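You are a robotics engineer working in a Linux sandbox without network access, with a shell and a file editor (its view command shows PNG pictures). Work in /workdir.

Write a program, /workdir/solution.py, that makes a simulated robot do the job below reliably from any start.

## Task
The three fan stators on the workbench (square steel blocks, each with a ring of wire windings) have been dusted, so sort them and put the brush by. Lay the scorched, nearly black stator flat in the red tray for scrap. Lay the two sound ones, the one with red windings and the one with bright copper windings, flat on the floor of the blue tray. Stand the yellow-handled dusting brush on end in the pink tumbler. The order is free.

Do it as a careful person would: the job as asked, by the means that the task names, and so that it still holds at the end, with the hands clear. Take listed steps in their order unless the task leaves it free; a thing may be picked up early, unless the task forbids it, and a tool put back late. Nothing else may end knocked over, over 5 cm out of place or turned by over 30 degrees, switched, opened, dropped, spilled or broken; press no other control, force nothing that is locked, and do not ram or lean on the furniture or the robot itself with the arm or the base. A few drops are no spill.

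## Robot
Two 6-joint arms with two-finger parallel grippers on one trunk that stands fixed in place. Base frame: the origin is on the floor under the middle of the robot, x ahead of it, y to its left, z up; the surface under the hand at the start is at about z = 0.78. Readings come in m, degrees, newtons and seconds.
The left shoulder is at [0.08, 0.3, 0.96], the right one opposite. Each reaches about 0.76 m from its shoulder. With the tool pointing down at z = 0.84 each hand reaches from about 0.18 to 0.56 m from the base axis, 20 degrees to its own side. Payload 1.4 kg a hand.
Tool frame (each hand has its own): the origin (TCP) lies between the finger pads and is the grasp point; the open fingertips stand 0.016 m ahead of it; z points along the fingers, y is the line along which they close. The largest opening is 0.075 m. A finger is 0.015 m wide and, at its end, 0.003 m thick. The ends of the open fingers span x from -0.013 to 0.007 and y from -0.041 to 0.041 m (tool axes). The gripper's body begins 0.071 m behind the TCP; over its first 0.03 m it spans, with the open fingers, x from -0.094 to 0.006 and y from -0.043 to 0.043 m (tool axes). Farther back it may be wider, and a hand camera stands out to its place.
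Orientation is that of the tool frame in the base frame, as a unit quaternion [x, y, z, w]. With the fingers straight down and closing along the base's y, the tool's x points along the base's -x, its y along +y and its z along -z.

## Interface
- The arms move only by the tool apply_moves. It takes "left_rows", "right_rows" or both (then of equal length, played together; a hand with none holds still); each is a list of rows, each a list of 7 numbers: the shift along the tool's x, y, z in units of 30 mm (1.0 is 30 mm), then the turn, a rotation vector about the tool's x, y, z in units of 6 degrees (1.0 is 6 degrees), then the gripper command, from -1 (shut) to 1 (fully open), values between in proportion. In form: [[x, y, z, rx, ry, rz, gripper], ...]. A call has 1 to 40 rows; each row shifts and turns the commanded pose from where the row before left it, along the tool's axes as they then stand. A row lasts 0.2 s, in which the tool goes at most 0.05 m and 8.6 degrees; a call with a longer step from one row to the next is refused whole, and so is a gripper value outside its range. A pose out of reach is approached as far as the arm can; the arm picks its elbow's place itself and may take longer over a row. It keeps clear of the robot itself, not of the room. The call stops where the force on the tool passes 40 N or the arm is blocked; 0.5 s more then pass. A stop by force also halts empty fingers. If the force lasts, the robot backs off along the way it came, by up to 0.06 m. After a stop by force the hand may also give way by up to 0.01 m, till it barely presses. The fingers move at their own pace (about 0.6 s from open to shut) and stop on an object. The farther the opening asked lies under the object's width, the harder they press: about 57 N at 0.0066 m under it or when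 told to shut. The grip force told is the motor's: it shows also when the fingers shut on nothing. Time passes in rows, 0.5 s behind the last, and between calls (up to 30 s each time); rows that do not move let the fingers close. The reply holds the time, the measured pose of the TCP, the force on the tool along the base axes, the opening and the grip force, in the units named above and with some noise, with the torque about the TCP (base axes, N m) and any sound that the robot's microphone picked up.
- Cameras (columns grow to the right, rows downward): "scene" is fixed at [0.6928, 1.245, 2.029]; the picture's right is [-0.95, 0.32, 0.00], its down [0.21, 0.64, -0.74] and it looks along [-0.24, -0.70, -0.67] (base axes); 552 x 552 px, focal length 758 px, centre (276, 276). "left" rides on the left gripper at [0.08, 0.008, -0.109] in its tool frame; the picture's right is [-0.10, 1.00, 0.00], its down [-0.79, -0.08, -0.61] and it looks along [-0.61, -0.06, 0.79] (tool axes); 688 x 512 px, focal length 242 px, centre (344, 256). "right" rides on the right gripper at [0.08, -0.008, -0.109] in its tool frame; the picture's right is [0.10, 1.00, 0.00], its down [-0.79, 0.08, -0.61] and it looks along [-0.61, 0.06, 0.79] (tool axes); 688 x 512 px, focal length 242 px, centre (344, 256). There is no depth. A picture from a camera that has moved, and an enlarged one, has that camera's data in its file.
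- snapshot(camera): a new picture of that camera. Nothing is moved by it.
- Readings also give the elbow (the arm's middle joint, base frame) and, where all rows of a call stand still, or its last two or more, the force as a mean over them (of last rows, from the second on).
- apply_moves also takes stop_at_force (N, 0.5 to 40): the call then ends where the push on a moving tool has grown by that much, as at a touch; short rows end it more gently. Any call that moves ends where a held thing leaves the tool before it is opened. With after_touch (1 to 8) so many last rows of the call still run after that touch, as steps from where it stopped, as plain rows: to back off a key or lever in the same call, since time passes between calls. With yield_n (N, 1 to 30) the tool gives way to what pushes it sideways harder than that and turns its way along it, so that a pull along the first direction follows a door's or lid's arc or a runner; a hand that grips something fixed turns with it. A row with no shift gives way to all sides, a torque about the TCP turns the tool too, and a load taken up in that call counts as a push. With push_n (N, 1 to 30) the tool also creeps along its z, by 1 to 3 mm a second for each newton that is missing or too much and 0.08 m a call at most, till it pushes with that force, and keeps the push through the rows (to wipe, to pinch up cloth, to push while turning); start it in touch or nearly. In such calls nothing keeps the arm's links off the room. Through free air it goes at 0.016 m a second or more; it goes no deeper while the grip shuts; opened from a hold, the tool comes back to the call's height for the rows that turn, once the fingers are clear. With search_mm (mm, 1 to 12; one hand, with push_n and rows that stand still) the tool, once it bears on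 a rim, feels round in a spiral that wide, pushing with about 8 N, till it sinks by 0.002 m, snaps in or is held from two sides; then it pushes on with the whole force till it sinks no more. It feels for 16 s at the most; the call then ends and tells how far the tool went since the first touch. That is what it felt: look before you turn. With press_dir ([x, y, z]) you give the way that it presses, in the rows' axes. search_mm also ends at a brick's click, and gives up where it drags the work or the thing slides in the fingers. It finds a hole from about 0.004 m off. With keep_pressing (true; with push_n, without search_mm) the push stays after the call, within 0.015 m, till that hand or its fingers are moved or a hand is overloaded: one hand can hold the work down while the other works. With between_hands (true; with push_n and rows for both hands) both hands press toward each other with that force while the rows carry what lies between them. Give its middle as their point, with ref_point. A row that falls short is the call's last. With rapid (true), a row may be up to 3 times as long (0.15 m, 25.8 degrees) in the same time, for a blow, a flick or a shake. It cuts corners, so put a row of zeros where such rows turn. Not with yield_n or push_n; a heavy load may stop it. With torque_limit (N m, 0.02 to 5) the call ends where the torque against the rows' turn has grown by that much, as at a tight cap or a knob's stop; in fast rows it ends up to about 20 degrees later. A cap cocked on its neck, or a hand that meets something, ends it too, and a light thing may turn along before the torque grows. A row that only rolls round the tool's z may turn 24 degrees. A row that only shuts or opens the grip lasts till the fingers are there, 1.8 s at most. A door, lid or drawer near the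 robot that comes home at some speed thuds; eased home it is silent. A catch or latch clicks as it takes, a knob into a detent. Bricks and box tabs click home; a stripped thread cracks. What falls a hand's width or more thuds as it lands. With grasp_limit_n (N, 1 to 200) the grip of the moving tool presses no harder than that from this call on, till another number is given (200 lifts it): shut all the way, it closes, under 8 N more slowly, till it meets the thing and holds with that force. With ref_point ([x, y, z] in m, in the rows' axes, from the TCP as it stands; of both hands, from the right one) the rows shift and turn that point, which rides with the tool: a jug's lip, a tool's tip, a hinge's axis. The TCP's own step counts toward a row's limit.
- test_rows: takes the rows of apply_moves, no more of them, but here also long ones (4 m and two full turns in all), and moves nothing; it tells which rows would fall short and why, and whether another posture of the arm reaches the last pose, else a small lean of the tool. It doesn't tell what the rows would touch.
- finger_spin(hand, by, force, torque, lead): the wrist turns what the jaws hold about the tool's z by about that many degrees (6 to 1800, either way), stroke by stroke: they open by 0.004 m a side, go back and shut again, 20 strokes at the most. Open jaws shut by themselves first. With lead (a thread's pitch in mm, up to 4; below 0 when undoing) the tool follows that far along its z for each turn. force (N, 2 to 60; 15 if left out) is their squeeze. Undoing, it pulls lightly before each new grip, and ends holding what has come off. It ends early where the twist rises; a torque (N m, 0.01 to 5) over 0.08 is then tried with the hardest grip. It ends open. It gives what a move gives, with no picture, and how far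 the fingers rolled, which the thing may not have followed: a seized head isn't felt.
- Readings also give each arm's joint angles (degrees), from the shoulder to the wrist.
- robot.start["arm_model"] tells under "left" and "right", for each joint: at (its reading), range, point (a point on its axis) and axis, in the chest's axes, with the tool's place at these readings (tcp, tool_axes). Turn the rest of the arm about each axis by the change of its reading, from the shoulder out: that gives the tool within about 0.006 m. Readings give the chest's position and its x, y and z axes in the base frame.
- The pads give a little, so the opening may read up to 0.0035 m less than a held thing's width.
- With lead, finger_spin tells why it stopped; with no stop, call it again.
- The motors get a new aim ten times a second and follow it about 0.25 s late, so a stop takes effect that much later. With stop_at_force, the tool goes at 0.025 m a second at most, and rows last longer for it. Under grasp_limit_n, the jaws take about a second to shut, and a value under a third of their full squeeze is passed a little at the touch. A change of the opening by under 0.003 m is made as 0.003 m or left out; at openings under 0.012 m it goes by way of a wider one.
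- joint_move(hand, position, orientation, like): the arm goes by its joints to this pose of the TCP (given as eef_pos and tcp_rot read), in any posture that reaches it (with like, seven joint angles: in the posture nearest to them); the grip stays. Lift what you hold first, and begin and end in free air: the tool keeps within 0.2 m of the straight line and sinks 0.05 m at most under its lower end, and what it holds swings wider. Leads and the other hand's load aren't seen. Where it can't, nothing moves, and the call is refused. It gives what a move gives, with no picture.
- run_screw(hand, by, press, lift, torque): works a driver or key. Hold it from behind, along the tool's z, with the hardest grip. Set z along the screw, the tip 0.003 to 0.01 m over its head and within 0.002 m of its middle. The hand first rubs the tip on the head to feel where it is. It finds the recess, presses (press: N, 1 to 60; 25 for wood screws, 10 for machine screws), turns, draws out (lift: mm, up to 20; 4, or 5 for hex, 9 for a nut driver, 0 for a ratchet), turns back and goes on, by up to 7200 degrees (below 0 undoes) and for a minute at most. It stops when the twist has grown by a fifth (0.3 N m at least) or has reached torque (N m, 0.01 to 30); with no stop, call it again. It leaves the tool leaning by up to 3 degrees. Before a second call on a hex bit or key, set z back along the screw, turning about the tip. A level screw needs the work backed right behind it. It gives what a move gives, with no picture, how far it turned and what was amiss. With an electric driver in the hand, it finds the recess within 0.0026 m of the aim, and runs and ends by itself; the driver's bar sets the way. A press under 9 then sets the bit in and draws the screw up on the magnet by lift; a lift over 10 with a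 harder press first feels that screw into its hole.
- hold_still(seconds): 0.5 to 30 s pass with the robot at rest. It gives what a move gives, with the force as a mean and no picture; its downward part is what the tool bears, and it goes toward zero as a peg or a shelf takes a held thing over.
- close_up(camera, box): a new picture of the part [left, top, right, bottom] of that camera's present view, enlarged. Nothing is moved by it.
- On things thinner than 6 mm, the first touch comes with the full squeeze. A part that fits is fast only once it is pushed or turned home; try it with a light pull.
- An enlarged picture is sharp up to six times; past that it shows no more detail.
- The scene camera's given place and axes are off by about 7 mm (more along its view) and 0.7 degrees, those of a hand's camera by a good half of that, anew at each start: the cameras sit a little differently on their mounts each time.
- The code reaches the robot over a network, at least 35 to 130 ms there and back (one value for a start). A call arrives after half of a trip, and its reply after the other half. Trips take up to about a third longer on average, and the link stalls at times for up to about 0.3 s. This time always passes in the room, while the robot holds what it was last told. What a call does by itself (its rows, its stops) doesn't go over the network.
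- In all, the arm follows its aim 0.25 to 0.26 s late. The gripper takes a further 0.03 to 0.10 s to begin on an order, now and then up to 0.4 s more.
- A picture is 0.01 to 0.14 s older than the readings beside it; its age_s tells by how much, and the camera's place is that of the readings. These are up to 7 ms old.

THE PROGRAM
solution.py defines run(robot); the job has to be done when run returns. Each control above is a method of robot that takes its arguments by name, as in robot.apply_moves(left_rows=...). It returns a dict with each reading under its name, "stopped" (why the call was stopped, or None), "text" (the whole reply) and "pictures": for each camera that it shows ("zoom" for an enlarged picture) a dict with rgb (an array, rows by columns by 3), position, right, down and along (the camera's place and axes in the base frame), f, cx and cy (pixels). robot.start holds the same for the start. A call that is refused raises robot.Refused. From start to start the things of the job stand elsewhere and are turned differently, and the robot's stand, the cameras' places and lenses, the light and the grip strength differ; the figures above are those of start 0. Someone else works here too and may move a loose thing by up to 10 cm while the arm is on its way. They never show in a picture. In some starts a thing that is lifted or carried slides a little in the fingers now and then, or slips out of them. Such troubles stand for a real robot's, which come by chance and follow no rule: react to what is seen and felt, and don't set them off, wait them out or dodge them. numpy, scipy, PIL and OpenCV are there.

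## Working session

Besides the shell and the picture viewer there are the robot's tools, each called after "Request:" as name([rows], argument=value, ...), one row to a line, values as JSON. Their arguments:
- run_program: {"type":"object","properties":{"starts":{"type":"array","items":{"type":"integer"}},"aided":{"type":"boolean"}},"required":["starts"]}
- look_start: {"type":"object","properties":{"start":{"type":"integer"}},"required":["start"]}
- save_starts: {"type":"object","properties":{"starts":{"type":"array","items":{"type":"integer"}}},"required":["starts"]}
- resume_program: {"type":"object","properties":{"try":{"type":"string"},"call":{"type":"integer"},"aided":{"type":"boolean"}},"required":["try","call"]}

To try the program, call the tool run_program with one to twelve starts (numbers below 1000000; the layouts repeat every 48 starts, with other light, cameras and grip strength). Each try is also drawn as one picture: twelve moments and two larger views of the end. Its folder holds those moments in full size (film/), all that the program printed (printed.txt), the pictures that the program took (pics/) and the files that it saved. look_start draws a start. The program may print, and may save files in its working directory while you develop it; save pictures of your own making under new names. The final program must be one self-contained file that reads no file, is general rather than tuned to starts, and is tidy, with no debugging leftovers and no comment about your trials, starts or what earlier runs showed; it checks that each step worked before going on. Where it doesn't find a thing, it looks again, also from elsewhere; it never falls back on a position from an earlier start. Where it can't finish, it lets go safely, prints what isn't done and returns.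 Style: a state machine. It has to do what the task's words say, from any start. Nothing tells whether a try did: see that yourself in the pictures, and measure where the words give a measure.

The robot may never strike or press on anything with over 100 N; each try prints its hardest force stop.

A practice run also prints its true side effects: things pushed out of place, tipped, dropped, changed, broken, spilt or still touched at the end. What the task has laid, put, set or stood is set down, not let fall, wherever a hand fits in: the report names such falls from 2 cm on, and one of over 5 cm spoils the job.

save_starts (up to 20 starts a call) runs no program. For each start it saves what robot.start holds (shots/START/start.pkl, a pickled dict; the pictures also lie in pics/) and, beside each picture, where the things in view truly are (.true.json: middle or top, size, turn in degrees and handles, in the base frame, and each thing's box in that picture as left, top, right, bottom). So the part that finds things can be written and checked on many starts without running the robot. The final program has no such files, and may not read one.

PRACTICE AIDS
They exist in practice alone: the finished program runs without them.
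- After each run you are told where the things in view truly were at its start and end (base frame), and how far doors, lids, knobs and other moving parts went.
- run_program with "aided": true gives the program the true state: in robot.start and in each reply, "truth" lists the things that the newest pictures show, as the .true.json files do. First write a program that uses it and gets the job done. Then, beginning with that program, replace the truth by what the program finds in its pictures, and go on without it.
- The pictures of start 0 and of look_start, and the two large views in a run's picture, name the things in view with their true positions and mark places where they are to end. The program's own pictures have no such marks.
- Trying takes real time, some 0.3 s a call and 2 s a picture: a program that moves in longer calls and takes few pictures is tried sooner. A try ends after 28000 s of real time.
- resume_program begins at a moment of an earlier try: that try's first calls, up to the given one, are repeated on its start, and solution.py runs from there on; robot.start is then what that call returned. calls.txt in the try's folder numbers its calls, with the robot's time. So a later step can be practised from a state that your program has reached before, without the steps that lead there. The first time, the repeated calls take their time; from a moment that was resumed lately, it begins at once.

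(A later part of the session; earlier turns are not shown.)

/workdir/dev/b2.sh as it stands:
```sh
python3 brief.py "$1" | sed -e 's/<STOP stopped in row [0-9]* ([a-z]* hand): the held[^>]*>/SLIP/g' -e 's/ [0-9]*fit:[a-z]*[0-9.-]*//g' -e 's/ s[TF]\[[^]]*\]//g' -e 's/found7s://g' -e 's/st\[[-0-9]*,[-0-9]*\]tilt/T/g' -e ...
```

Request:
run_program(starts=[295,296,297,299,300,301,302,303,311,315,325,332], aided=true)

```text
start 295: the program ran to its end; ended at 209 s after 187 calls; force stops 0; side effects: none; picture: runs/047_start295/film.png
truly, at the start (base frame, m): scorched fan stator middle [0.282, 0.05, 0.802], turned 61.0 degrees; red tray top [0.335, 0.235, 0.783], turned -46.0 degrees; red fan stator middle [0.557, -0.204, 0.799], turned 15.0 degrees; blue tray top [0.357, -0.198, 0.783], turned 17.0 degrees; copper fan stator middle [0.534, -0.093, 0.804], turned -111.0 degrees; yellow dusting brush middle [0.344, -0.025, 0.785], turned 178.0 degrees; pink tumbler middle [0.527, 0.038, 0.829], turned 18.0 degrees; red tray middle [0.335, 0.235, 0.805], turned -46.0 degrees; blue tray middle [0.357, -0.198, 0.794], turned 17.0 degrees; stator bolt middle [0.517, 0.35, 0.783], turned -130.0 degrees; fan rotor middle [0.567, 0.251, 0.796], turned -70.0 degrees; fan regulator board middle [0.58, -0.375, 0.788], turned -86.0 degrees; stator bolt middle [0.585, 0.383, 0.783], turned -60.0 degrees; stator bolt middle [0.563, 0.447, 0.783], turned 20.0 degrees; stator bolt middle [0.599, 0.475, 0.783], turned -15.0 degrees; fan capacitor middle [0.55, 0.54, 0.787], turned -30.0 degrees
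truly, at the end (base frame, m): scorched fan stator middle [0.334, 0.242, 0.805], turned 134.0 degrees; red tray top [0.335, 0.235, 0.783], turned -46.0 degrees; red fan stator middle [0.385, -0.186, 0.802], turned 19.0 degrees; blue tray top [0.357, -0.198, 0.783], turned 17.0 degrees; copper fan stator middle [0.307, -0.21, 0.806], turned -73.0 degrees; yellow dusting brush middle [0.52, 0.035, 0.86], turned -173.0 degrees; pink tumbler middle [0.527, 0.038, 0.829], turned 18.0 degrees; red tray middle [0.335, 0.235, 0.805], turned -46.0 degrees
truly, parts that move: bench scale tare button slides from 0 (shut) to 2 (open) mm: -0 at the start, -0 to -0 on the way, -0 at the end; test key slides from 0 (shut) to 2 (open) mm: -0 at the start, -0 to -0 on the way, -0 at the end; tester power key slides from 0 (shut) to 2 (open) mm: -0 at the start, -0 to -0 on the way, -0 at the end; station power key slides from 0 (shut) to 2 (open) mm: -0 at the start, -0 to -0 on the way, -0 at the end
All done.
calls 187 t 203.8 real 205 tries {'scorched stator': 1, 'red stator': 1, 'copper stator': 1, 'brush': 1}

start 296: the program ran to its end; ended at 198 s after 180 calls; force stops 0; side effects: none; picture: runs/047_start296/film.png
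truly, at the start (base frame, m): scorched fan stator middle [0.402, 0.041, 0.802], turned -156.0 degrees; red tray top [0.486, 0.277, 0.783], turned 108.0 degrees; red fan stator middle [0.554, -0.134, 0.799], turned 106.0 degrees; blue tray top [0.46, -0.322, 0.783], turned 20.0 degrees; copper fan stator middle [0.675, -0.042, 0.804], turned 110.0 degrees; yellow dusting brush middle [0.42, -0.068, 0.785], turned -9.0 degrees; pink tumbler middle [0.503, 0.068, 0.829], turned -107.0 degrees; blue tray middle [0.46, -0.322, 0.794], turned 20.0 degrees; red tray middle [0.486, 0.277, 0.805], turned 108.0 degrees; stator bolt middle [0.617, 0.35, 0.783], turned -130.0 degrees; fan rotor middle [0.667, 0.251, 0.796], turned -70.0 degrees; fan regulator board middle [0.68, -0.375, 0.788], turned -86.0 degrees; fan capacitor middle [0.65, 0.54, 0.787], turned -30.0 degrees
truly, at the end (base frame, m): scorched fan stator middle [0.488, 0.279, 0.805], turned -116.0 degrees; red tray top [0.486, 0.277, 0.783], turned 108.0 degrees; red fan stator middle [0.493, -0.308, 0.802], turned 112.0 degrees; blue tray top [0.46, -0.322, 0.783], turned 20.0 degrees; copper fan stator middle [0.427, -0.335, 0.806], turned 109.0 degrees; yellow dusting brush middle [0.522, 0.067, 0.862], turned -9.0 degrees; pink tumbler middle [0.504, 0.069, 0.829], turned -107.0 degrees
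truly, parts that move: test key slides from 0 (shut) to 2 (open) mm: -0 at the start, -0 to -0 on the way, -0 at the end; tester power key slides from 0 (shut) to 2 (open) mm: -0 at the start, -0 to -0 on the way, -0 at the end; bench scale tare button slides from 0 (shut) to 2 (open) mm: -0 at the start, -0 to -0 on the way, -0 at the end
All done.
calls 180 t 195.0 real 183 tries {'scorched stator': 1, 'red stator': 1, 'brush': 1, 'copper stator': 1}

start 297: the program ran to its end; ended at 210 s after 187 calls; force stops 0; side effects: none; picture: runs/047_start297/film.png
truly, at the start (base frame, m): scorched fan stator middle [0.394, 0.042, 0.802], turned 46.0 degrees; red tray top [0.344, 0.361, 0.783], turned 102.0 degrees; red fan stator middle [0.56, -0.118, 0.799], turned -171.0 degrees; blue tray top [0.329, -0.341, 0.783], turned 92.0 degrees; copper fan stator middle [0.532, -0.029, 0.804], turned -111.0 degrees; yellow dusting brush middle [0.311, -0.057, 0.785], turned -5.0 degrees; pink tumbler middle [0.571, 0.101, 0.829], turned 48.0 degrees; red tray middle [0.344, 0.361, 0.805], turned 102.0 degrees; blue tray middle [0.329, -0.341, 0.794], turned 92.0 degrees; stator bolt middle [0.517, 0.35, 0.783], turned -130.0 degrees; fan rotor middle [0.567, 0.251, 0.796], turned -70.0 degrees; fan regulator board middle [0.58, -0.375, 0.788], turned -86.0 degrees; stator bolt middle [0.585, 0.383, 0.783], turned -60.0 degrees; fan capacitor middle [0.55, 0.54, 0.787], turned -30.0 degrees; hank of copper wire middle [0.715, -0.145, 0.786], turned -80.0 degrees; hank of burnt wire middle [0.745, -0.225, 0.786], turned -80.0 degrees
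truly, at the end (base frame, m): scorched fan stator middle [0.34, 0.366, 0.805], turned 102.0 degrees; red tray top [0.344, 0.361, 0.783], turned 102.0 degrees; red fan stator middle [0.328, -0.303, 0.802], turned 92.0 degrees; blue tray top [0.329, -0.341, 0.783], turned 92.0 degrees; copper fan stator middle [0.333, -0.376, 0.806], turned 93.0 degrees; yellow dusting brush middle [0.562, 0.093, 0.858], turned -149.0 degrees; pink tumbler middle [0.571, 0.101, 0.829], turned 48.0 degrees; red tray middle [0.344, 0.361, 0.805], turned 102.0 degrees; blue tray middle [0.329, -0.341, 0.794], turned 92.0 degrees
truly, parts that move: bench scale tare button slides from 0 (shut) to 2 (open) mm: -0 at the start, -0 to -0 on the way, -0 at the end; test key slides from 0 (shut) to 2 (open) mm: -0 at the start, -0 to -0 on the way, -0 at the end; tester power key slides from 0 (shut) to 2 (open) mm: -0 at the start, -0 to -0 on the way, -0 at the end
All done.
calls 187 t 206.0 real 197 tries {'scorched stator': 1, 'copper stator': 1, 'red stator': 1, 'brush': 1}

start 299: the program ran to its end; ended at 200 s after 182 calls; force stops 0; side effects: none; picture: runs/047_start299/film.png
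truly, at the start (base frame, m): scorched fan stator middle [0.373, -0.011, 0.802], turned 19.0 degrees; red tray top [0.407, 0.286, 0.783], turned -177.0 degrees; red fan stator middle [0.57, -0.194, 0.799], turned 36.0 degrees; blue tray top [0.459, -0.38, 0.783], turned 102.0 degrees; copper fan stator middle [0.613, -0.054, 0.804], turned 14.0 degrees; yellow dusting brush middle [0.412, -0.116, 0.785], turned 156.0 degrees; pink tumbler middle [0.564, 0.079, 0.829], turned -99.0 degrees; red tray middle [0.407, 0.286, 0.805], turned -177.0 degrees; blue tray middle [0.459, -0.38, 0.794], turned 102.0 degrees; stator bolt middle [0.567, 0.3, 0.783], turned -130.0 degrees; fan rotor middle [0.617, 0.201, 0.796], turned -70.0 degrees; stator bolt middle [0.635, 0.333, 0.783], turned -60.0 degrees; fan regulator board middle [0.63, -0.425, 0.788], turned -86.0 degrees; fan capacitor middle [0.6, 0.49, 0.787], turned -30.0 degrees; hank of copper wire middle [0.765, -0.195, 0.786], turned -80.0 degrees; hank of burnt wire middle [0.795, -0.275, 0.786], turned -80.0 degrees
truly, at the end (base frame, m): scorched fan stator middle [0.407, 0.289, 0.805], turned 93.0 degrees; red tray top [0.407, 0.286, 0.783], turned -177.0 degrees; red fan stator middle [0.468, -0.413, 0.802], turned -77.0 degrees; blue tray top [0.459, -0.38, 0.783], turned 102.0 degrees; copper fan stator middle [0.447, -0.342, 0.806], turned -77.0 degrees; yellow dusting brush middle [0.563, 0.066, 0.859], turned -125.0 degrees; pink tumbler middle [0.564, 0.079, 0.829], turned -99.0 degrees; blue tray middle [0.459, -0.38, 0.794], turned 102.0 degrees; red tray middle [0.407, 0.286, 0.805], turned -177.0 degrees
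truly, parts that move: test key slides from 0 (shut) to 2 (open) mm: -0 at the start, -0 to -0 on the way, -0 at the end; tester power key slides from 0 (shut) to 2 (open) mm: -0 at the start, -0 to -0 on the way, -0 at the end; bench scale tare button slides from 0 (shut) to 2 (open) mm: -0 at the start, -0 to -0 on the way, -0 at the end
All done.
calls 182 t 195.9 real 201 tries {'scorched stator': 1, 'red stator': 1, 'copper stator': 1, 'brush': 1}

start 300: the program ran to its end; ended at 219 s after 200 calls; force stops 0; side effects: none; picture: runs/047_start300/film.png
truly, at the start (base frame, m): scorched fan stator middle [0.433, 0.069, 0.802], turned -110.0 degrees; red tray top [0.465, 0.332, 0.783], turned -37.0 degrees; red fan stator middle [0.59, -0.19, 0.799], turned 95.0 degrees; blue tray top [0.415, -0.307, 0.783], turned -77.0 degrees; copper fan stator middle [0.601, -0.066, 0.804], turned 145.0 degrees; yellow dusting brush middle [0.434, -0.083, 0.785], turned 129.0 degrees; pink tumbler middle [0.607, 0.094, 0.829], turned -115.0 degrees; blue tray middle [0.415, -0.307, 0.794], turned -77.0 degrees; red tray middle [0.465, 0.332, 0.805], turned -37.0 degrees; stator bolt middle [0.617, 0.35, 0.783], turned -130.0 degrees; fan rotor middle [0.667, 0.251, 0.796], turned -70.0 degrees; fan regulator board middle [0.68, -0.375, 0.788], turned -86.0 degrees; stator bolt middle [0.685, 0.383, 0.783], turned -60.0 degrees; fan capacitor middle [0.65, 0.54, 0.787], turned -30.0 degrees
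truly, at the end (base frame, m): scorched fan stator middle [0.464, 0.335, 0.805], turned -36.0 degrees; red tray top [0.465, 0.332, 0.783], turned -37.0 degrees; red fan stator middle [0.43, -0.34, 0.802], turned 16.0 degrees; blue tray top [0.415, -0.307, 0.783], turned -77.0 degrees; copper fan stator middle [0.407, -0.261, 0.806], turned 12.0 degrees; yellow dusting brush middle [0.591, 0.084, 0.862], turned -145.0 degrees; pink tumbler middle [0.607, 0.094, 0.829], turned -115.0 degrees; blue tray middle [0.415, -0.307, 0.794], turned -77.0 degrees
truly, parts that move: station power key slides from 0 (shut) to 2 (open) mm: -0 at the start, -0 to -0 on the way, -0 at the end; tester power key slides from 0 (shut) to 2 (open) mm: -0 at the start, -0 to -0 on the way, -0 at the end; test key slides from 0 (shut) to 2 (open) mm: -0 at the start, -0 to -0 on the way, -0 at the end
All done.
calls 200 t 215.6 real 211 tries {'scorched stator': 1, 'red stator': 1, 'brush': 1, 'copper stator': 1}

start 301: the program ran to its end; ended at 209 s after 182 calls; force stops 0; side effects: none; picture: runs/047_start301/film.png
truly, at the start (base frame, m): scorched fan stator middle [0.451, 0.087, 0.802], turned 53.0 degrees; red tray top [0.348, 0.262, 0.783], turned 160.0 degrees; red fan stator middle [0.536, -0.124, 0.799], turned 88.0 degrees; blue tray top [0.392, -0.37, 0.783], turned -15.0 degrees; copper fan stator middle [0.537, -0.021, 0.804], turned -8.0 degrees; yellow dusting brush middle [0.316, -0.049, 0.785], turned 86.0 degrees; pink tumbler middle [0.595, 0.097, 0.829], turned -133.0 degrees; red tray middle [0.348, 0.262, 0.805], turned 160.0 degrees; blue tray middle [0.392, -0.37, 0.794], turned -15.0 degrees; stator bolt middle [0.517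, 0.35, 0.783], turned -130.0 degrees; fan rotor middle [0.567, 0.251, 0.796], turned -70.0 degrees; fan regulator board middle [0.58, -0.375, 0.788], turned -86.0 degrees; fan capacitor middle [0.55, 0.54, 0.787], turned -30.0 degrees; hank of copper wire middle [0.715, -0.145, 0.786], turned -80.0 degrees; hank of burnt wire middle [0.745, -0.225, 0.786], turned -80.0 degrees; lead of the bench iron middle [0.725, -0.449, 0.786]
truly, at the end (base frame, m): scorched fan stator middle [0.346, 0.263, 0.805], turned 70.0 degrees; red tray top [0.348, 0.262, 0.783], turned 160.0 degrees; red fan stator middle [0.434, -0.382, 0.802], turned 76.0 degrees; blue tray top [0.392, -0.37, 0.783], turned -15.0 degrees; copper fan stator middle [0.356, -0.36, 0.806], turned -16.0 degrees; yellow dusting brush middle [0.593, 0.085, 0.858], turned -120.0 degrees; pink tumbler middle [0.595, 0.097, 0.829], turned -134.0 degrees; blue tray middle [0.392, -0.37, 0.794], turned -15.0 degrees; red tray middle [0.348, 0.262, 0.805], turned 160.0 degrees
truly, parts that move: bench scale tare button slides from 0 (shut) to 2 (open) mm: -0 at the start, -0 to -0 on the way, -0 at the end; test key slides from 0 (shut) to 2 (open) mm: -0 at the start, -0 to -0 on the way, -0 at the end; tester power key slides from 0 (shut) to 2 (open) mm: -0 at the start, -0 to -0 on the way, -0 at the end; bottom right small parts cabinet drawer slides from 0 (shut) to 125 (open) mm: 0 at the start, 0 to 0 on the way, 0 at the end; third right small parts cabinet drawer slides from 0 (shut) to 125 (open) mm: 0 at the start, 0 to 0 on the way, 0 at the end
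All done.
calls 182 t 204.3 real 200 tries {'scorched stator': 1, 'red stator': 1, 'copper stator': 1, 'brush': 1}

start 302: the program ran to its end; ended at 252 s after 227 calls; force stops 0; side effects: none; picture: runs/047_start302/film.png
truly, at the start (base frame, m): scorched fan stator middle [0.369, 0.125, 0.802], turned -14.0 degrees; red tray top [0.387, 0.303, 0.783], turned 131.0 degrees; red fan stator middle [0.596, -0.122, 0.799], turned -105.0 degrees; blue tray top [0.381, -0.216, 0.783], turned -95.0 degrees; copper fan stator middle [0.438, -0.028, 0.804], turned -107.0 degrees; yellow dusting brush middle [0.395, 0.049, 0.785], turned -6.0 degrees; pink tumbler middle [0.621, 0.128, 0.829], turned -63.0 degrees; red tray middle [0.387, 0.303, 0.805], turned 131.0 degrees; blue tray middle [0.381, -0.216, 0.794], turned -95.0 degrees; fan rotor middle [0.617, 0.301, 0.796], turned -70.0 degrees; fan regulator board middle [0.63, -0.325, 0.788], turned -86.0 degrees; fan capacitor middle [0.6, 0.59, 0.787], turned -30.0 degrees; lead of the bench iron middle [0.775, -0.399, 0.786]; hank of burnt wire middle [0.795, -0.175, 0.786], turned -80.0 degrees; hank of copper wire middle [0.765, -0.095, 0.786], turned -80.0 degrees
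truly, at the end (base frame, m): scorched fan stator middle [0.381, 0.304, 0.805], turned -49.0 degrees; red tray top [0.387, 0.303, 0.783], turned 131.0 degrees; red fan stator middle [0.377, -0.252, 0.802], turned -170.0 degrees; copper fan stator middle [0.381, -0.176, 0.806], turned -79.0 degrees; yellow dusting brush middle [0.639, 0.137, 0.862], turned 35.0 degrees; pink tumbler middle [0.623, 0.127, 0.829], turned -63.0 degrees; red tray middle [0.387, 0.303, 0.805], turned 131.0 degrees
truly, parts that move: test key slides from 0 (shut) to 2 (open) mm: -0 at the start, -0 to -0 on the way, -0 at the end; tester power key slides from 0 (shut) to 2 (open) mm: -0 at the start, -0 to -0 on the way, -0 at the end; bench scale tare button slides from 0 (shut) to 2 (open) mm: -0 at the start, -0 to -0 on the way, -0 at the end; bottom right small parts cabinet drawer slides from 0 (shut) to 125 (open) mm: 0 at the start, 0 to 0 on the way, 0 at the end; third right small parts cabinet drawer slides from 0 (shut) to 125 (open) mm: 0 at the start, 0 to 0 on the way, 0 at the end; second right small parts cabinet drawer slides from 0 (shut) to 125 (open) mm: 0 at the start, 0 to 0 on the way, 0 at the end
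Stopped in LIFT: Stopped('stopped in row 8 (left hand): the held thing left the tool; the commanded pose is now the measured one')
Stopped in LIFT: Stopped('stopped in row 9 (right hand): the held thing left the tool; the commanded pose is now the measured one')
All done.
calls 227 t 248.8 real 227 tries {'scorched stator': 2, 'copper stator': 2, 'red stator': 1, 'brush': 1}

start 303: the program ran to its end; ended at 237 s after 217 calls; force stops 0; side effects: none; picture: runs/047_start303/film.png
truly, at the start (base frame, m): scorched fan stator middle [0.532, 0.043, 0.802], turned -101.0 degrees; red tray top [0.426, 0.297, 0.783], turned 62.0 degrees; red fan stator middle [0.677, -0.236, 0.799], turned 53.0 degrees; blue tray top [0.45, -0.267, 0.783], turned -87.0 degrees; copper fan stator middle [0.571, -0.043, 0.804], turned -80.0 degrees; yellow dusting brush middle [0.428, -0.11, 0.785], turned 0.0 degrees; pink tumbler middle [0.672, -0.026, 0.829], turned -45.0 degrees; red tray middle [0.426, 0.297, 0.805], turned 62.0 degrees; blue tray middle [0.45, -0.267, 0.794], turned -87.0 degrees; stator bolt middle [0.617, 0.3, 0.783], turned -130.0 degrees; fan rotor middle [0.667, 0.201, 0.796], turned -70.0 degrees; stator bolt middle [0.663, 0.397, 0.783], turned 20.0 degrees; stator bolt middle [0.685, 0.333, 0.783], turned -60.0 degrees; fan regulator board middle [0.68, -0.425, 0.788], turned -86.0 degrees; fan capacitor middle [0.65, 0.49, 0.787], turned -30.0 degrees; stator bolt middle [0.699, 0.425, 0.783], turned -15.0 degrees
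truly, at the end (base frame, m): scorched fan stator middle [0.425, 0.3, 0.805], turned -27.0 degrees; red tray top [0.426, 0.297, 0.783], turned 63.0 degrees; red fan stator middle [0.446, -0.226, 0.802], turned -176.0 degrees; copper fan stator middle [0.453, -0.301, 0.806], turned -176.0 degrees; yellow dusting brush middle [0.685, -0.031, 0.858], turned -3.0 degrees; pink tumbler middle [0.674, -0.025, 0.829], turned -45.0 degrees
truly, parts that move: test key slides from 0 (shut) to 2 (open) mm: -0 at the start, -0 to -0 on the way, -0 at the end; tester power key slides from 0 (shut) to 2 (open) mm: -0 at the start, -0 to -0 on the way, -0 at the end; bench scale tare button slides from 0 (shut) to 2 (open) mm: -0 at the start, -0 to -0 on the way, -0 at the end
All done.
calls 217 t 233.6 real 231 tries {'scorched stator': 1, 'copper stator': 1, 'brush': 1, 'red stator': 2}

start 311: the program ran to its end; ended at 292 s after 247 calls; force stops 0; side effects: none; picture: runs/047_start311/film.png
truly, at the start (base frame, m): scorched fan stator middle [0.464, 0.141, 0.802], turned 148.0 degrees; red tray top [0.474, 0.342, 0.783], turned -122.0 degrees; red fan stator middle [0.588, -0.132, 0.799], turned -69.0 degrees; blue tray top [0.435, -0.209, 0.783], turned -88.0 degrees; copper fan stator middle [0.678, -0.04, 0.804], turned -85.0 degrees; yellow dusting brush middle [0.506, 0.005, 0.785], turned -41.0 degrees; pink tumbler middle [0.657, 0.081, 0.829], turned 65.0 degrees; red tray middle [0.474, 0.342, 0.805], turned -122.0 degrees; blue tray middle [0.435, -0.209, 0.794], turned -88.0 degrees; stator bolt middle [0.617, 0.4, 0.783], turned -130.0 degrees; fan rotor middle [0.667, 0.301, 0.796], turned -70.0 degrees; fan regulator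 board middle [0.68, -0.325, 0.788], turned -86.0 degrees; fan capacitor middle [0.65, 0.59, 0.787], turned -30.0 degrees; lead of the bench iron middle [0.825, -0.399, 0.786]
truly, at the end (base frame, m): scorched fan stator middle [0.474, 0.343, 0.805], turned 149.0 degrees; red tray top [0.474, 0.342, 0.783], turned -122.0 degrees; red fan stator middle [0.437, -0.171, 0.802], turned 2.0 degrees; blue tray top [0.435, -0.209, 0.783], turned -88.0 degrees; copper fan stator middle [0.435, -0.25, 0.806], turned 3.0 degrees; yellow dusting brush middle [0.648, 0.094, 0.862], turned 127.0 degrees; pink tumbler middle [0.66, 0.081, 0.829], turned 65.0 degrees
truly, parts that move: test key slides from 0 (shut) to 2 (open) mm: -0 at the start, -0 to -0 on the way, -0 at the end; tester power key slides from 0 (shut) to 2 (open) mm: -0 at the start, -0 to -0 on the way, -0 at the end; bench scale tare button slides from 0 (shut) to 2 (open) mm: -0 at the start, -0 to -0 on the way, -0 at the end; station power key slides from 0 (shut) to 2 (open) mm: -0 at the start, -0 to -0 on the way, -0 at the end
All done.
calls 247 t 289.2 real 253 tries {'scorched stator': 1, 'red stator': 1, 'brush': 2, 'copper stator': 2}

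start 315: the program ran to its end; ended at 249 s after 224 calls; force stops 0; side effects: none; picture: runs/047_start315/film.png
truly, at the start (base frame, m): scorched fan stator middle [0.442, 0.059, 0.802], turned 122.0 degrees; red tray top [0.431, 0.249, 0.783], turned -18.0 degrees; red fan stator middle [0.564, -0.166, 0.799], turned 102.0 degrees; blue tray top [0.444, -0.341, 0.783], turned 38.0 degrees; copper fan stator middle [0.643, -0.071, 0.804], turned 156.0 degrees; yellow dusting brush middle [0.523, -0.006, 0.785], turned -89.0 degrees; pink tumbler middle [0.613, 0.081, 0.829], turned -131.0 degrees; red tray middle [0.431, 0.249, 0.805], turned -18.0 degrees; blue tray middle [0.444, -0.341, 0.794], turned 38.0 degrees; stator bolt middle [0.617, 0.35, 0.783], turned -130.0 degrees; fan rotor middle [0.667, 0.251, 0.796], turned -70.0 degrees; fan regulator board middle [0.68, -0.375, 0.788], turned -86.0 degrees; fan capacitor middle [0.65, 0.54, 0.787], turned -30.0 degrees
truly, at the end (base frame, m): scorched fan stator middle [0.432, 0.251, 0.805], turned 163.0 degrees; red tray top [0.431, 0.249, 0.783], turned -18.0 degrees; red fan stator middle [0.475, -0.316, 0.802], turned 127.0 degrees; blue tray top [0.444, -0.341, 0.783], turned 38.0 degrees; copper fan stator middle [0.401, -0.364, 0.806], turned 129.0 degrees; yellow dusting brush middle [0.601, 0.072, 0.862], turned -146.0 degrees; pink tumbler middle [0.615, 0.083, 0.829], turned -130.0 degrees
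truly, parts that move: test key slides from 0 (shut) to 2 (open) mm: -0 at the start, -0 to -0 on the way, -0 at the end; tester power key slides from 0 (shut) to 2 (open) mm: -0 at the start, -0 to -0 on the way, -0 at the end; bench scale tare button slides from 0 (shut) to 2 (open) mm: -0 at the start, -0 to -0 on the way, -0 at the end
All done.
calls 224 t 245.2 real 227 tries {'scorched stator': 1, 'red stator': 1, 'brush': 1, 'copper stator': 2}

start 325: the program ran to its end; ended at 370 s after 305 calls; force stops 0; side effects: none; picture: runs/047_start325/film.png
truly, at the start (base frame, m): scorched fan stator middle [0.435, 0.163, 0.802], turned 13.0 degrees; red tray top [0.492, 0.326, 0.783], turned 38.0 degrees; red fan stator middle [0.685, -0.065, 0.799], turned 52.0 degrees; blue tray top [0.502, -0.17, 0.783], turned -27.0 degrees; copper fan stator middle [0.653, 0.08, 0.804], turned -10.0 degrees; yellow dusting brush middle [0.476, 0.089, 0.785], turned -177.0 degrees; pink tumbler middle [0.671, 0.177, 0.829], turned 171.0 degrees; red tray middle [0.492, 0.326, 0.805], turned 38.0 degrees; blue tray middle [0.502, -0.17, 0.794], turned -27.0 degrees; stator bolt middle [0.667, 0.45, 0.783], turned -130.0 degrees; fan rotor middle [0.717, 0.351, 0.796], turned -70.0 degrees; fan regulator board middle [0.73, -0.275, 0.788], turned -86.0 degrees; stator bolt middle [0.735, 0.483, 0.783], turned -60.0 degrees
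truly, at the end (base frame, m): scorched fan stator middle [0.49, 0.323, 0.805], turned 38.0 degrees; red tray top [0.492, 0.326, 0.783], turned 38.0 degrees; red fan stator middle [0.534, -0.189, 0.802], turned -26.0 degrees; blue tray top [0.502, -0.17, 0.783], turned -27.0 degrees; copper fan stator middle [0.464, -0.151, 0.806], turned -27.0 degrees; yellow dusting brush middle [0.654, 0.172, 0.862], turned -168.0 degrees; pink tumbler middle [0.672, 0.176, 0.829], turned 171.0 degrees
truly, parts that move: test key slides from 0 (shut) to 2 (open) mm: -0 at the start, -0 to -0 on the way, -0 at the end; tester power key slides from 0 (shut) to 2 (open) mm: -0 at the start, -0 to -0 on the way, -0 at the end; bench scale tare button slides from 0 (shut) to 2 (open) mm: -0 at the start, -0 to -0 on the way, -0 at the end
All done.
calls 305 t 366.1 real 307 tries {'scorched stator': 1, 'brush': 2, 'copper stator': 2, 'red stator': 3}

start 332: the program ran to its end; ended at 267 s after 239 calls; force stops 0; side effects: none; picture: runs/047_start332/film.png
truly, at the start (base frame, m): scorched fan stator middle [0.433, 0.161, 0.802], turned 15.0 degrees; red tray top [0.403, 0.341, 0.783], turned -18.0 degrees; red fan stator middle [0.626, -0.16, 0.799], turned -152.0 degrees; blue tray top [0.458, -0.343, 0.783], turned -121.0 degrees; copper fan stator middle [0.633, 0.019, 0.804], turned 114.0 degrees; yellow dusting brush middle [0.396, -0.057, 0.785], turned 63.0 degrees; pink tumbler middle [0.533, 0.062, 0.829], turned -154.0 degrees; red tray middle [0.403, 0.341, 0.805], turned -18.0 degrees; blue tray middle [0.458, -0.343, 0.794], turned -121.0 degrees; stator bolt middle [0.567, 0.35, 0.783], turned -130.0 degrees; fan rotor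 middle [0.617, 0.251, 0.796], turned -70.0 degrees; fan regulator board middle [0.63, -0.375, 0.788], turned -86.0 degrees; stator bolt middle [0.635, 0.383, 0.783], turned -60.0 degrees; stator bolt middle [0.613, 0.447, 0.783], turned 20.0 degrees; stator bolt middle [0.649, 0.475, 0.783], turned -15.0 degrees; fan capacitor middle [0.6, 0.54, 0.787], turned -30.0 degrees
truly, at the end (base frame, m): scorched fan stator middle [0.405, 0.34, 0.805], turned 73.0 degrees; red tray top [0.403, 0.341, 0.783], turned -18.0 degrees; red fan stator middle [0.478, -0.313, 0.802], turned -121.0 degrees; blue tray top [0.458, -0.343, 0.783], turned -121.0 degrees; copper fan stator middle [0.433, -0.375, 0.806], turned 148.0 degrees; yellow dusting brush middle [0.525, 0.078, 0.862], turned 109.0 degrees; pink tumbler middle [0.533, 0.062, 0.829], turned -154.0 degrees; red tray middle [0.403, 0.341, 0.805], turned -18.0 degrees; blue tray middle [0.458, -0.343, 0.794], turned -121.0 degrees
truly, parts that move: test key slides from 0 (shut) to 2 (open) mm: -0 at the start, -0 to -0 on the way, -0 at the end; bench scale tare button slides from 0 (shut) to 2 (open) mm: -0 at the start, -0 to -0 on the way, -0 at the end; tester power key slides from 0 (shut) to 2 (open) mm: -0 at the start, -0 to -0 on the way, -0 at the end
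All done.
calls 239 t 263.1 real 236 tries {'scorched stator': 2, 'red stator': 1, 'brush': 1, 'copper stator': 2}
```

```bash
cd /workdir/dev; sh b2.sh '047*'
```

```text
== 047_start295

13 scorched l 0.5 0  to red | g619 t0/-6 REL[-4,5,1]
50 red r 1.1 20  to blue | g601 t-1/-6 REL[-11,0,0]
98 copper r 1.8 25  to blue | g619 t-1/-6 REL[1,4,1]
140 brush l 2.7 20 [41,0,12]  to tumbler | t2/-9 g248 t-8/-24 REL[2,0,-9]
== 047_start296

13 scorched l 1.0 30  to red | g62 t-1/-6 REL[-1,-6,1]
50 red r 1.2 25  to blue | g605 t-2/-6 REL[-9,-4,1]
91 brush r 1.5 5 [35,0,11]  to tumbler | t1/-12 g251 t-8/-18 REL[1,-4,-8] 136brubr[5,11]tilt72
136 copper r 5.0 50 [-16,0,4]  to blue | g62 t1/-6 REL[0,-2,1]
== 047_start297

14 scorched l 0.5 0  to red | g619 t-2/-6 REL[-3,5,1]
50 copper r 1.8 35  to blue | g619 t-5/-6 REL[2,3,3]
94 red r 1.3 25  to blue | g598 t0/-6 REL[0,-5,1]
137 brush r 0.4 -10 [39,0,12]  to tumbler | t2/-13 g248 t-8/-23 REL[2,0,-9]
== 047_start299

15 scorched l 0.5 5  to red | g619 t-2/-6 REL[-2,-2,1]
52 red r 1.2 25  to blue | g6 t-8/-12 REL[1,4,2]
96 copper r 2.3 45  to blue | g623 t2/-6 REL[-3,-3,1]
134 brush r 1.3 -20 [41,0,12]  to tumbler | t2/-11 g251 t-16/-32 REL[8,-3,-9]
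== 047_start300
 16found6s: 26found5l:redst[16,4],copst[11,-2],brubr[2,-16]
27 scorched l 0.5 0  to red | g618 t-3/-6 REL[1,2,0]
67 red r 1.3 25  to blue | g6 t-8/-12 REL[8,0,2]
111 brush r 0.4 -10 [39,0,12]  to tumbler | t3/-7 g252 t-10/-24 REL[3,0,-9]
159 copper r 2.1 40  to blue | g618 t-4/-6 REL[4,1,2]
== 047_start301

13 scorched l 0.5 0  to red | g62 t0/-6 REL[-3,0,0]
52 red r 1.2 20  to blue | g599 t0/-6 REL[1,1,1]
95 copper r 0.9 35  to blue | g624 106load[0,-1,1][1,10,-1]gap0.0624 109load[0,-1,1][1,10,-1]gap0.0624 t-5/-12 REL[0,0,1]
131 brush r 0.4 -5 [37,0,11]  to tumbler | t2/-12 g251 t-9/-26 REL[4,-1,-9]
== 047_start302

13 scorched l 0.5 0  to red | g62 26SLIP 26REC
36 copper r 1.3 10  to blue | g62 49SLIP 49REC
59 scorched l 1.3 0  to red | g624 t-2/-6 REL[-3,4,1]
97 red r 1.9 35  to blue | g601 113load[3,0,-7][-1,0,0]gap0.0601 116load[3,0,-7][-1,0,0]gap0.0601 t1/-6 REL[1,1,2]
138 copper r 1.9 10  to blue | g62 t0/-6 REL[-2,-2,1]
180 brush l 1.3 5 [35,0,11]  to tumbler | t3/-10 g254 t-12/-24 REL[8,0,-8]
== 047_start303

13 scorched l 1.8 25 [-16,0,4]  to red | g619 t-1/-6 REL[1,3,0]
51 copper r 1.8 35  to blue | g619 t-5/-6 REL[2,6,1]
92 brush r 1.7 5 [35,0,11]  to tumbler | t2/-12 g255 106load[7,-2,1][0,0,-1]gap0.0251 111load[7,-2,1][0,0,-1]gap0.0251 t-5/-18 REL[1,-4,-8] 139brubr[-5,17]tilt70
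139 red r 4.4 45 [-12,-7,21] DRAG [-75,0] | g t-7/-23 171brubr[-4,17]tilt73
171 red r 2.6 35  to blue | g6 t1/-6 REL[-1,-1,0] 217brubr[-2,14]tilt72
== 047_start311

13 scorched l 0.5 0  to red | g621 t-1/-6 REL[1,0,1]
54 red r 1.3 30  to blue | g6 t-2/-6 REL[1,-6,1]
96 brush l 2.4 30 [28,0,12]  | t-1/-18 g249 t2/-13 REL[0,-6,2]
134 brush l 0.4 -10 [39,0,12]  to tumbler | t2/-12 g252 t-9/-24 REL[1,0,-9]
177 copper r 5.4 55 [-15,0,24] DRAG [-58,-16] | g t-1/-18
206 copper r 2.6 45  to blue | g618 t-1/-6 REL[-2,-5,1] 247brubr[3,12]tilt84
== 047_start315

13 scorched l 0.5 5  to red | g619 t-1/-6 REL[0,-3,1]
50 red r 1.2 25  to blue | g6 t-2/-6 REL[-1,1,1]
98 brush r 1.2 -20 [41,0,12]  to tumbler | t2/-14 g252 t-16/-30 REL[0,-8,-9]
147 copper r 3.8 45 [-9,-9,26] DRAG [-116,-31] | g t-7/-27
176 copper r 1.7 25  to blue | g622 t-5/-6 REL[-11,2,1]
== 047_start325

13 scorched l 0.5 5  to red | g62 t-2/-6 REL[-2,2,1]
50 brush l 1.9 5 [37,0,11]  | t-1/-17 g248 t-1/-11 REL[-2,-5,1]
85 brush l 0.4 -10 [39,0,12]  to tumbler | t3/-12 g251 t-16/-30 REL[-1,-5,-9]
134 copper l 5.4 50 [-14,-4,25] DRAG [-32,-32] | g t-7/-21
165 copper l 3.4 45  to blue | g62 t-5/-6 REL[-1,5,1]
210 red r 8.0 55 [-13,-8,19] DRAG [-116,31] | g t3/-17
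240 red r 3.2 35 [-6,-10,23] DRAG [-43,12] | g t-17/-44
267 red r 3.4 30  to blue | g598 t0/-6 REL[-2,3,1]
== 047_start332

13 scorched l 0.6 25  to red | 17sightF:scorched 17REC
28 scorched l 1.3 5  to red | g619 t-1/-6 REL[0,-5,1]
68 red r 1.8 40  to blue | g603 t0/-6 REL[0,-2,2]
111 brush l 1.6 30 [44,0,12]  to tumbler | t-2/-18 g249 t-8/-19 REL[0,1,-9]
164 copper r 6.3 50 [-14,-4,25] DRAG [19,-72] | g t-6/-30
194 copper r 4.2 50  to blue | g619 t-4/-6 REL[-4,1,1]
```

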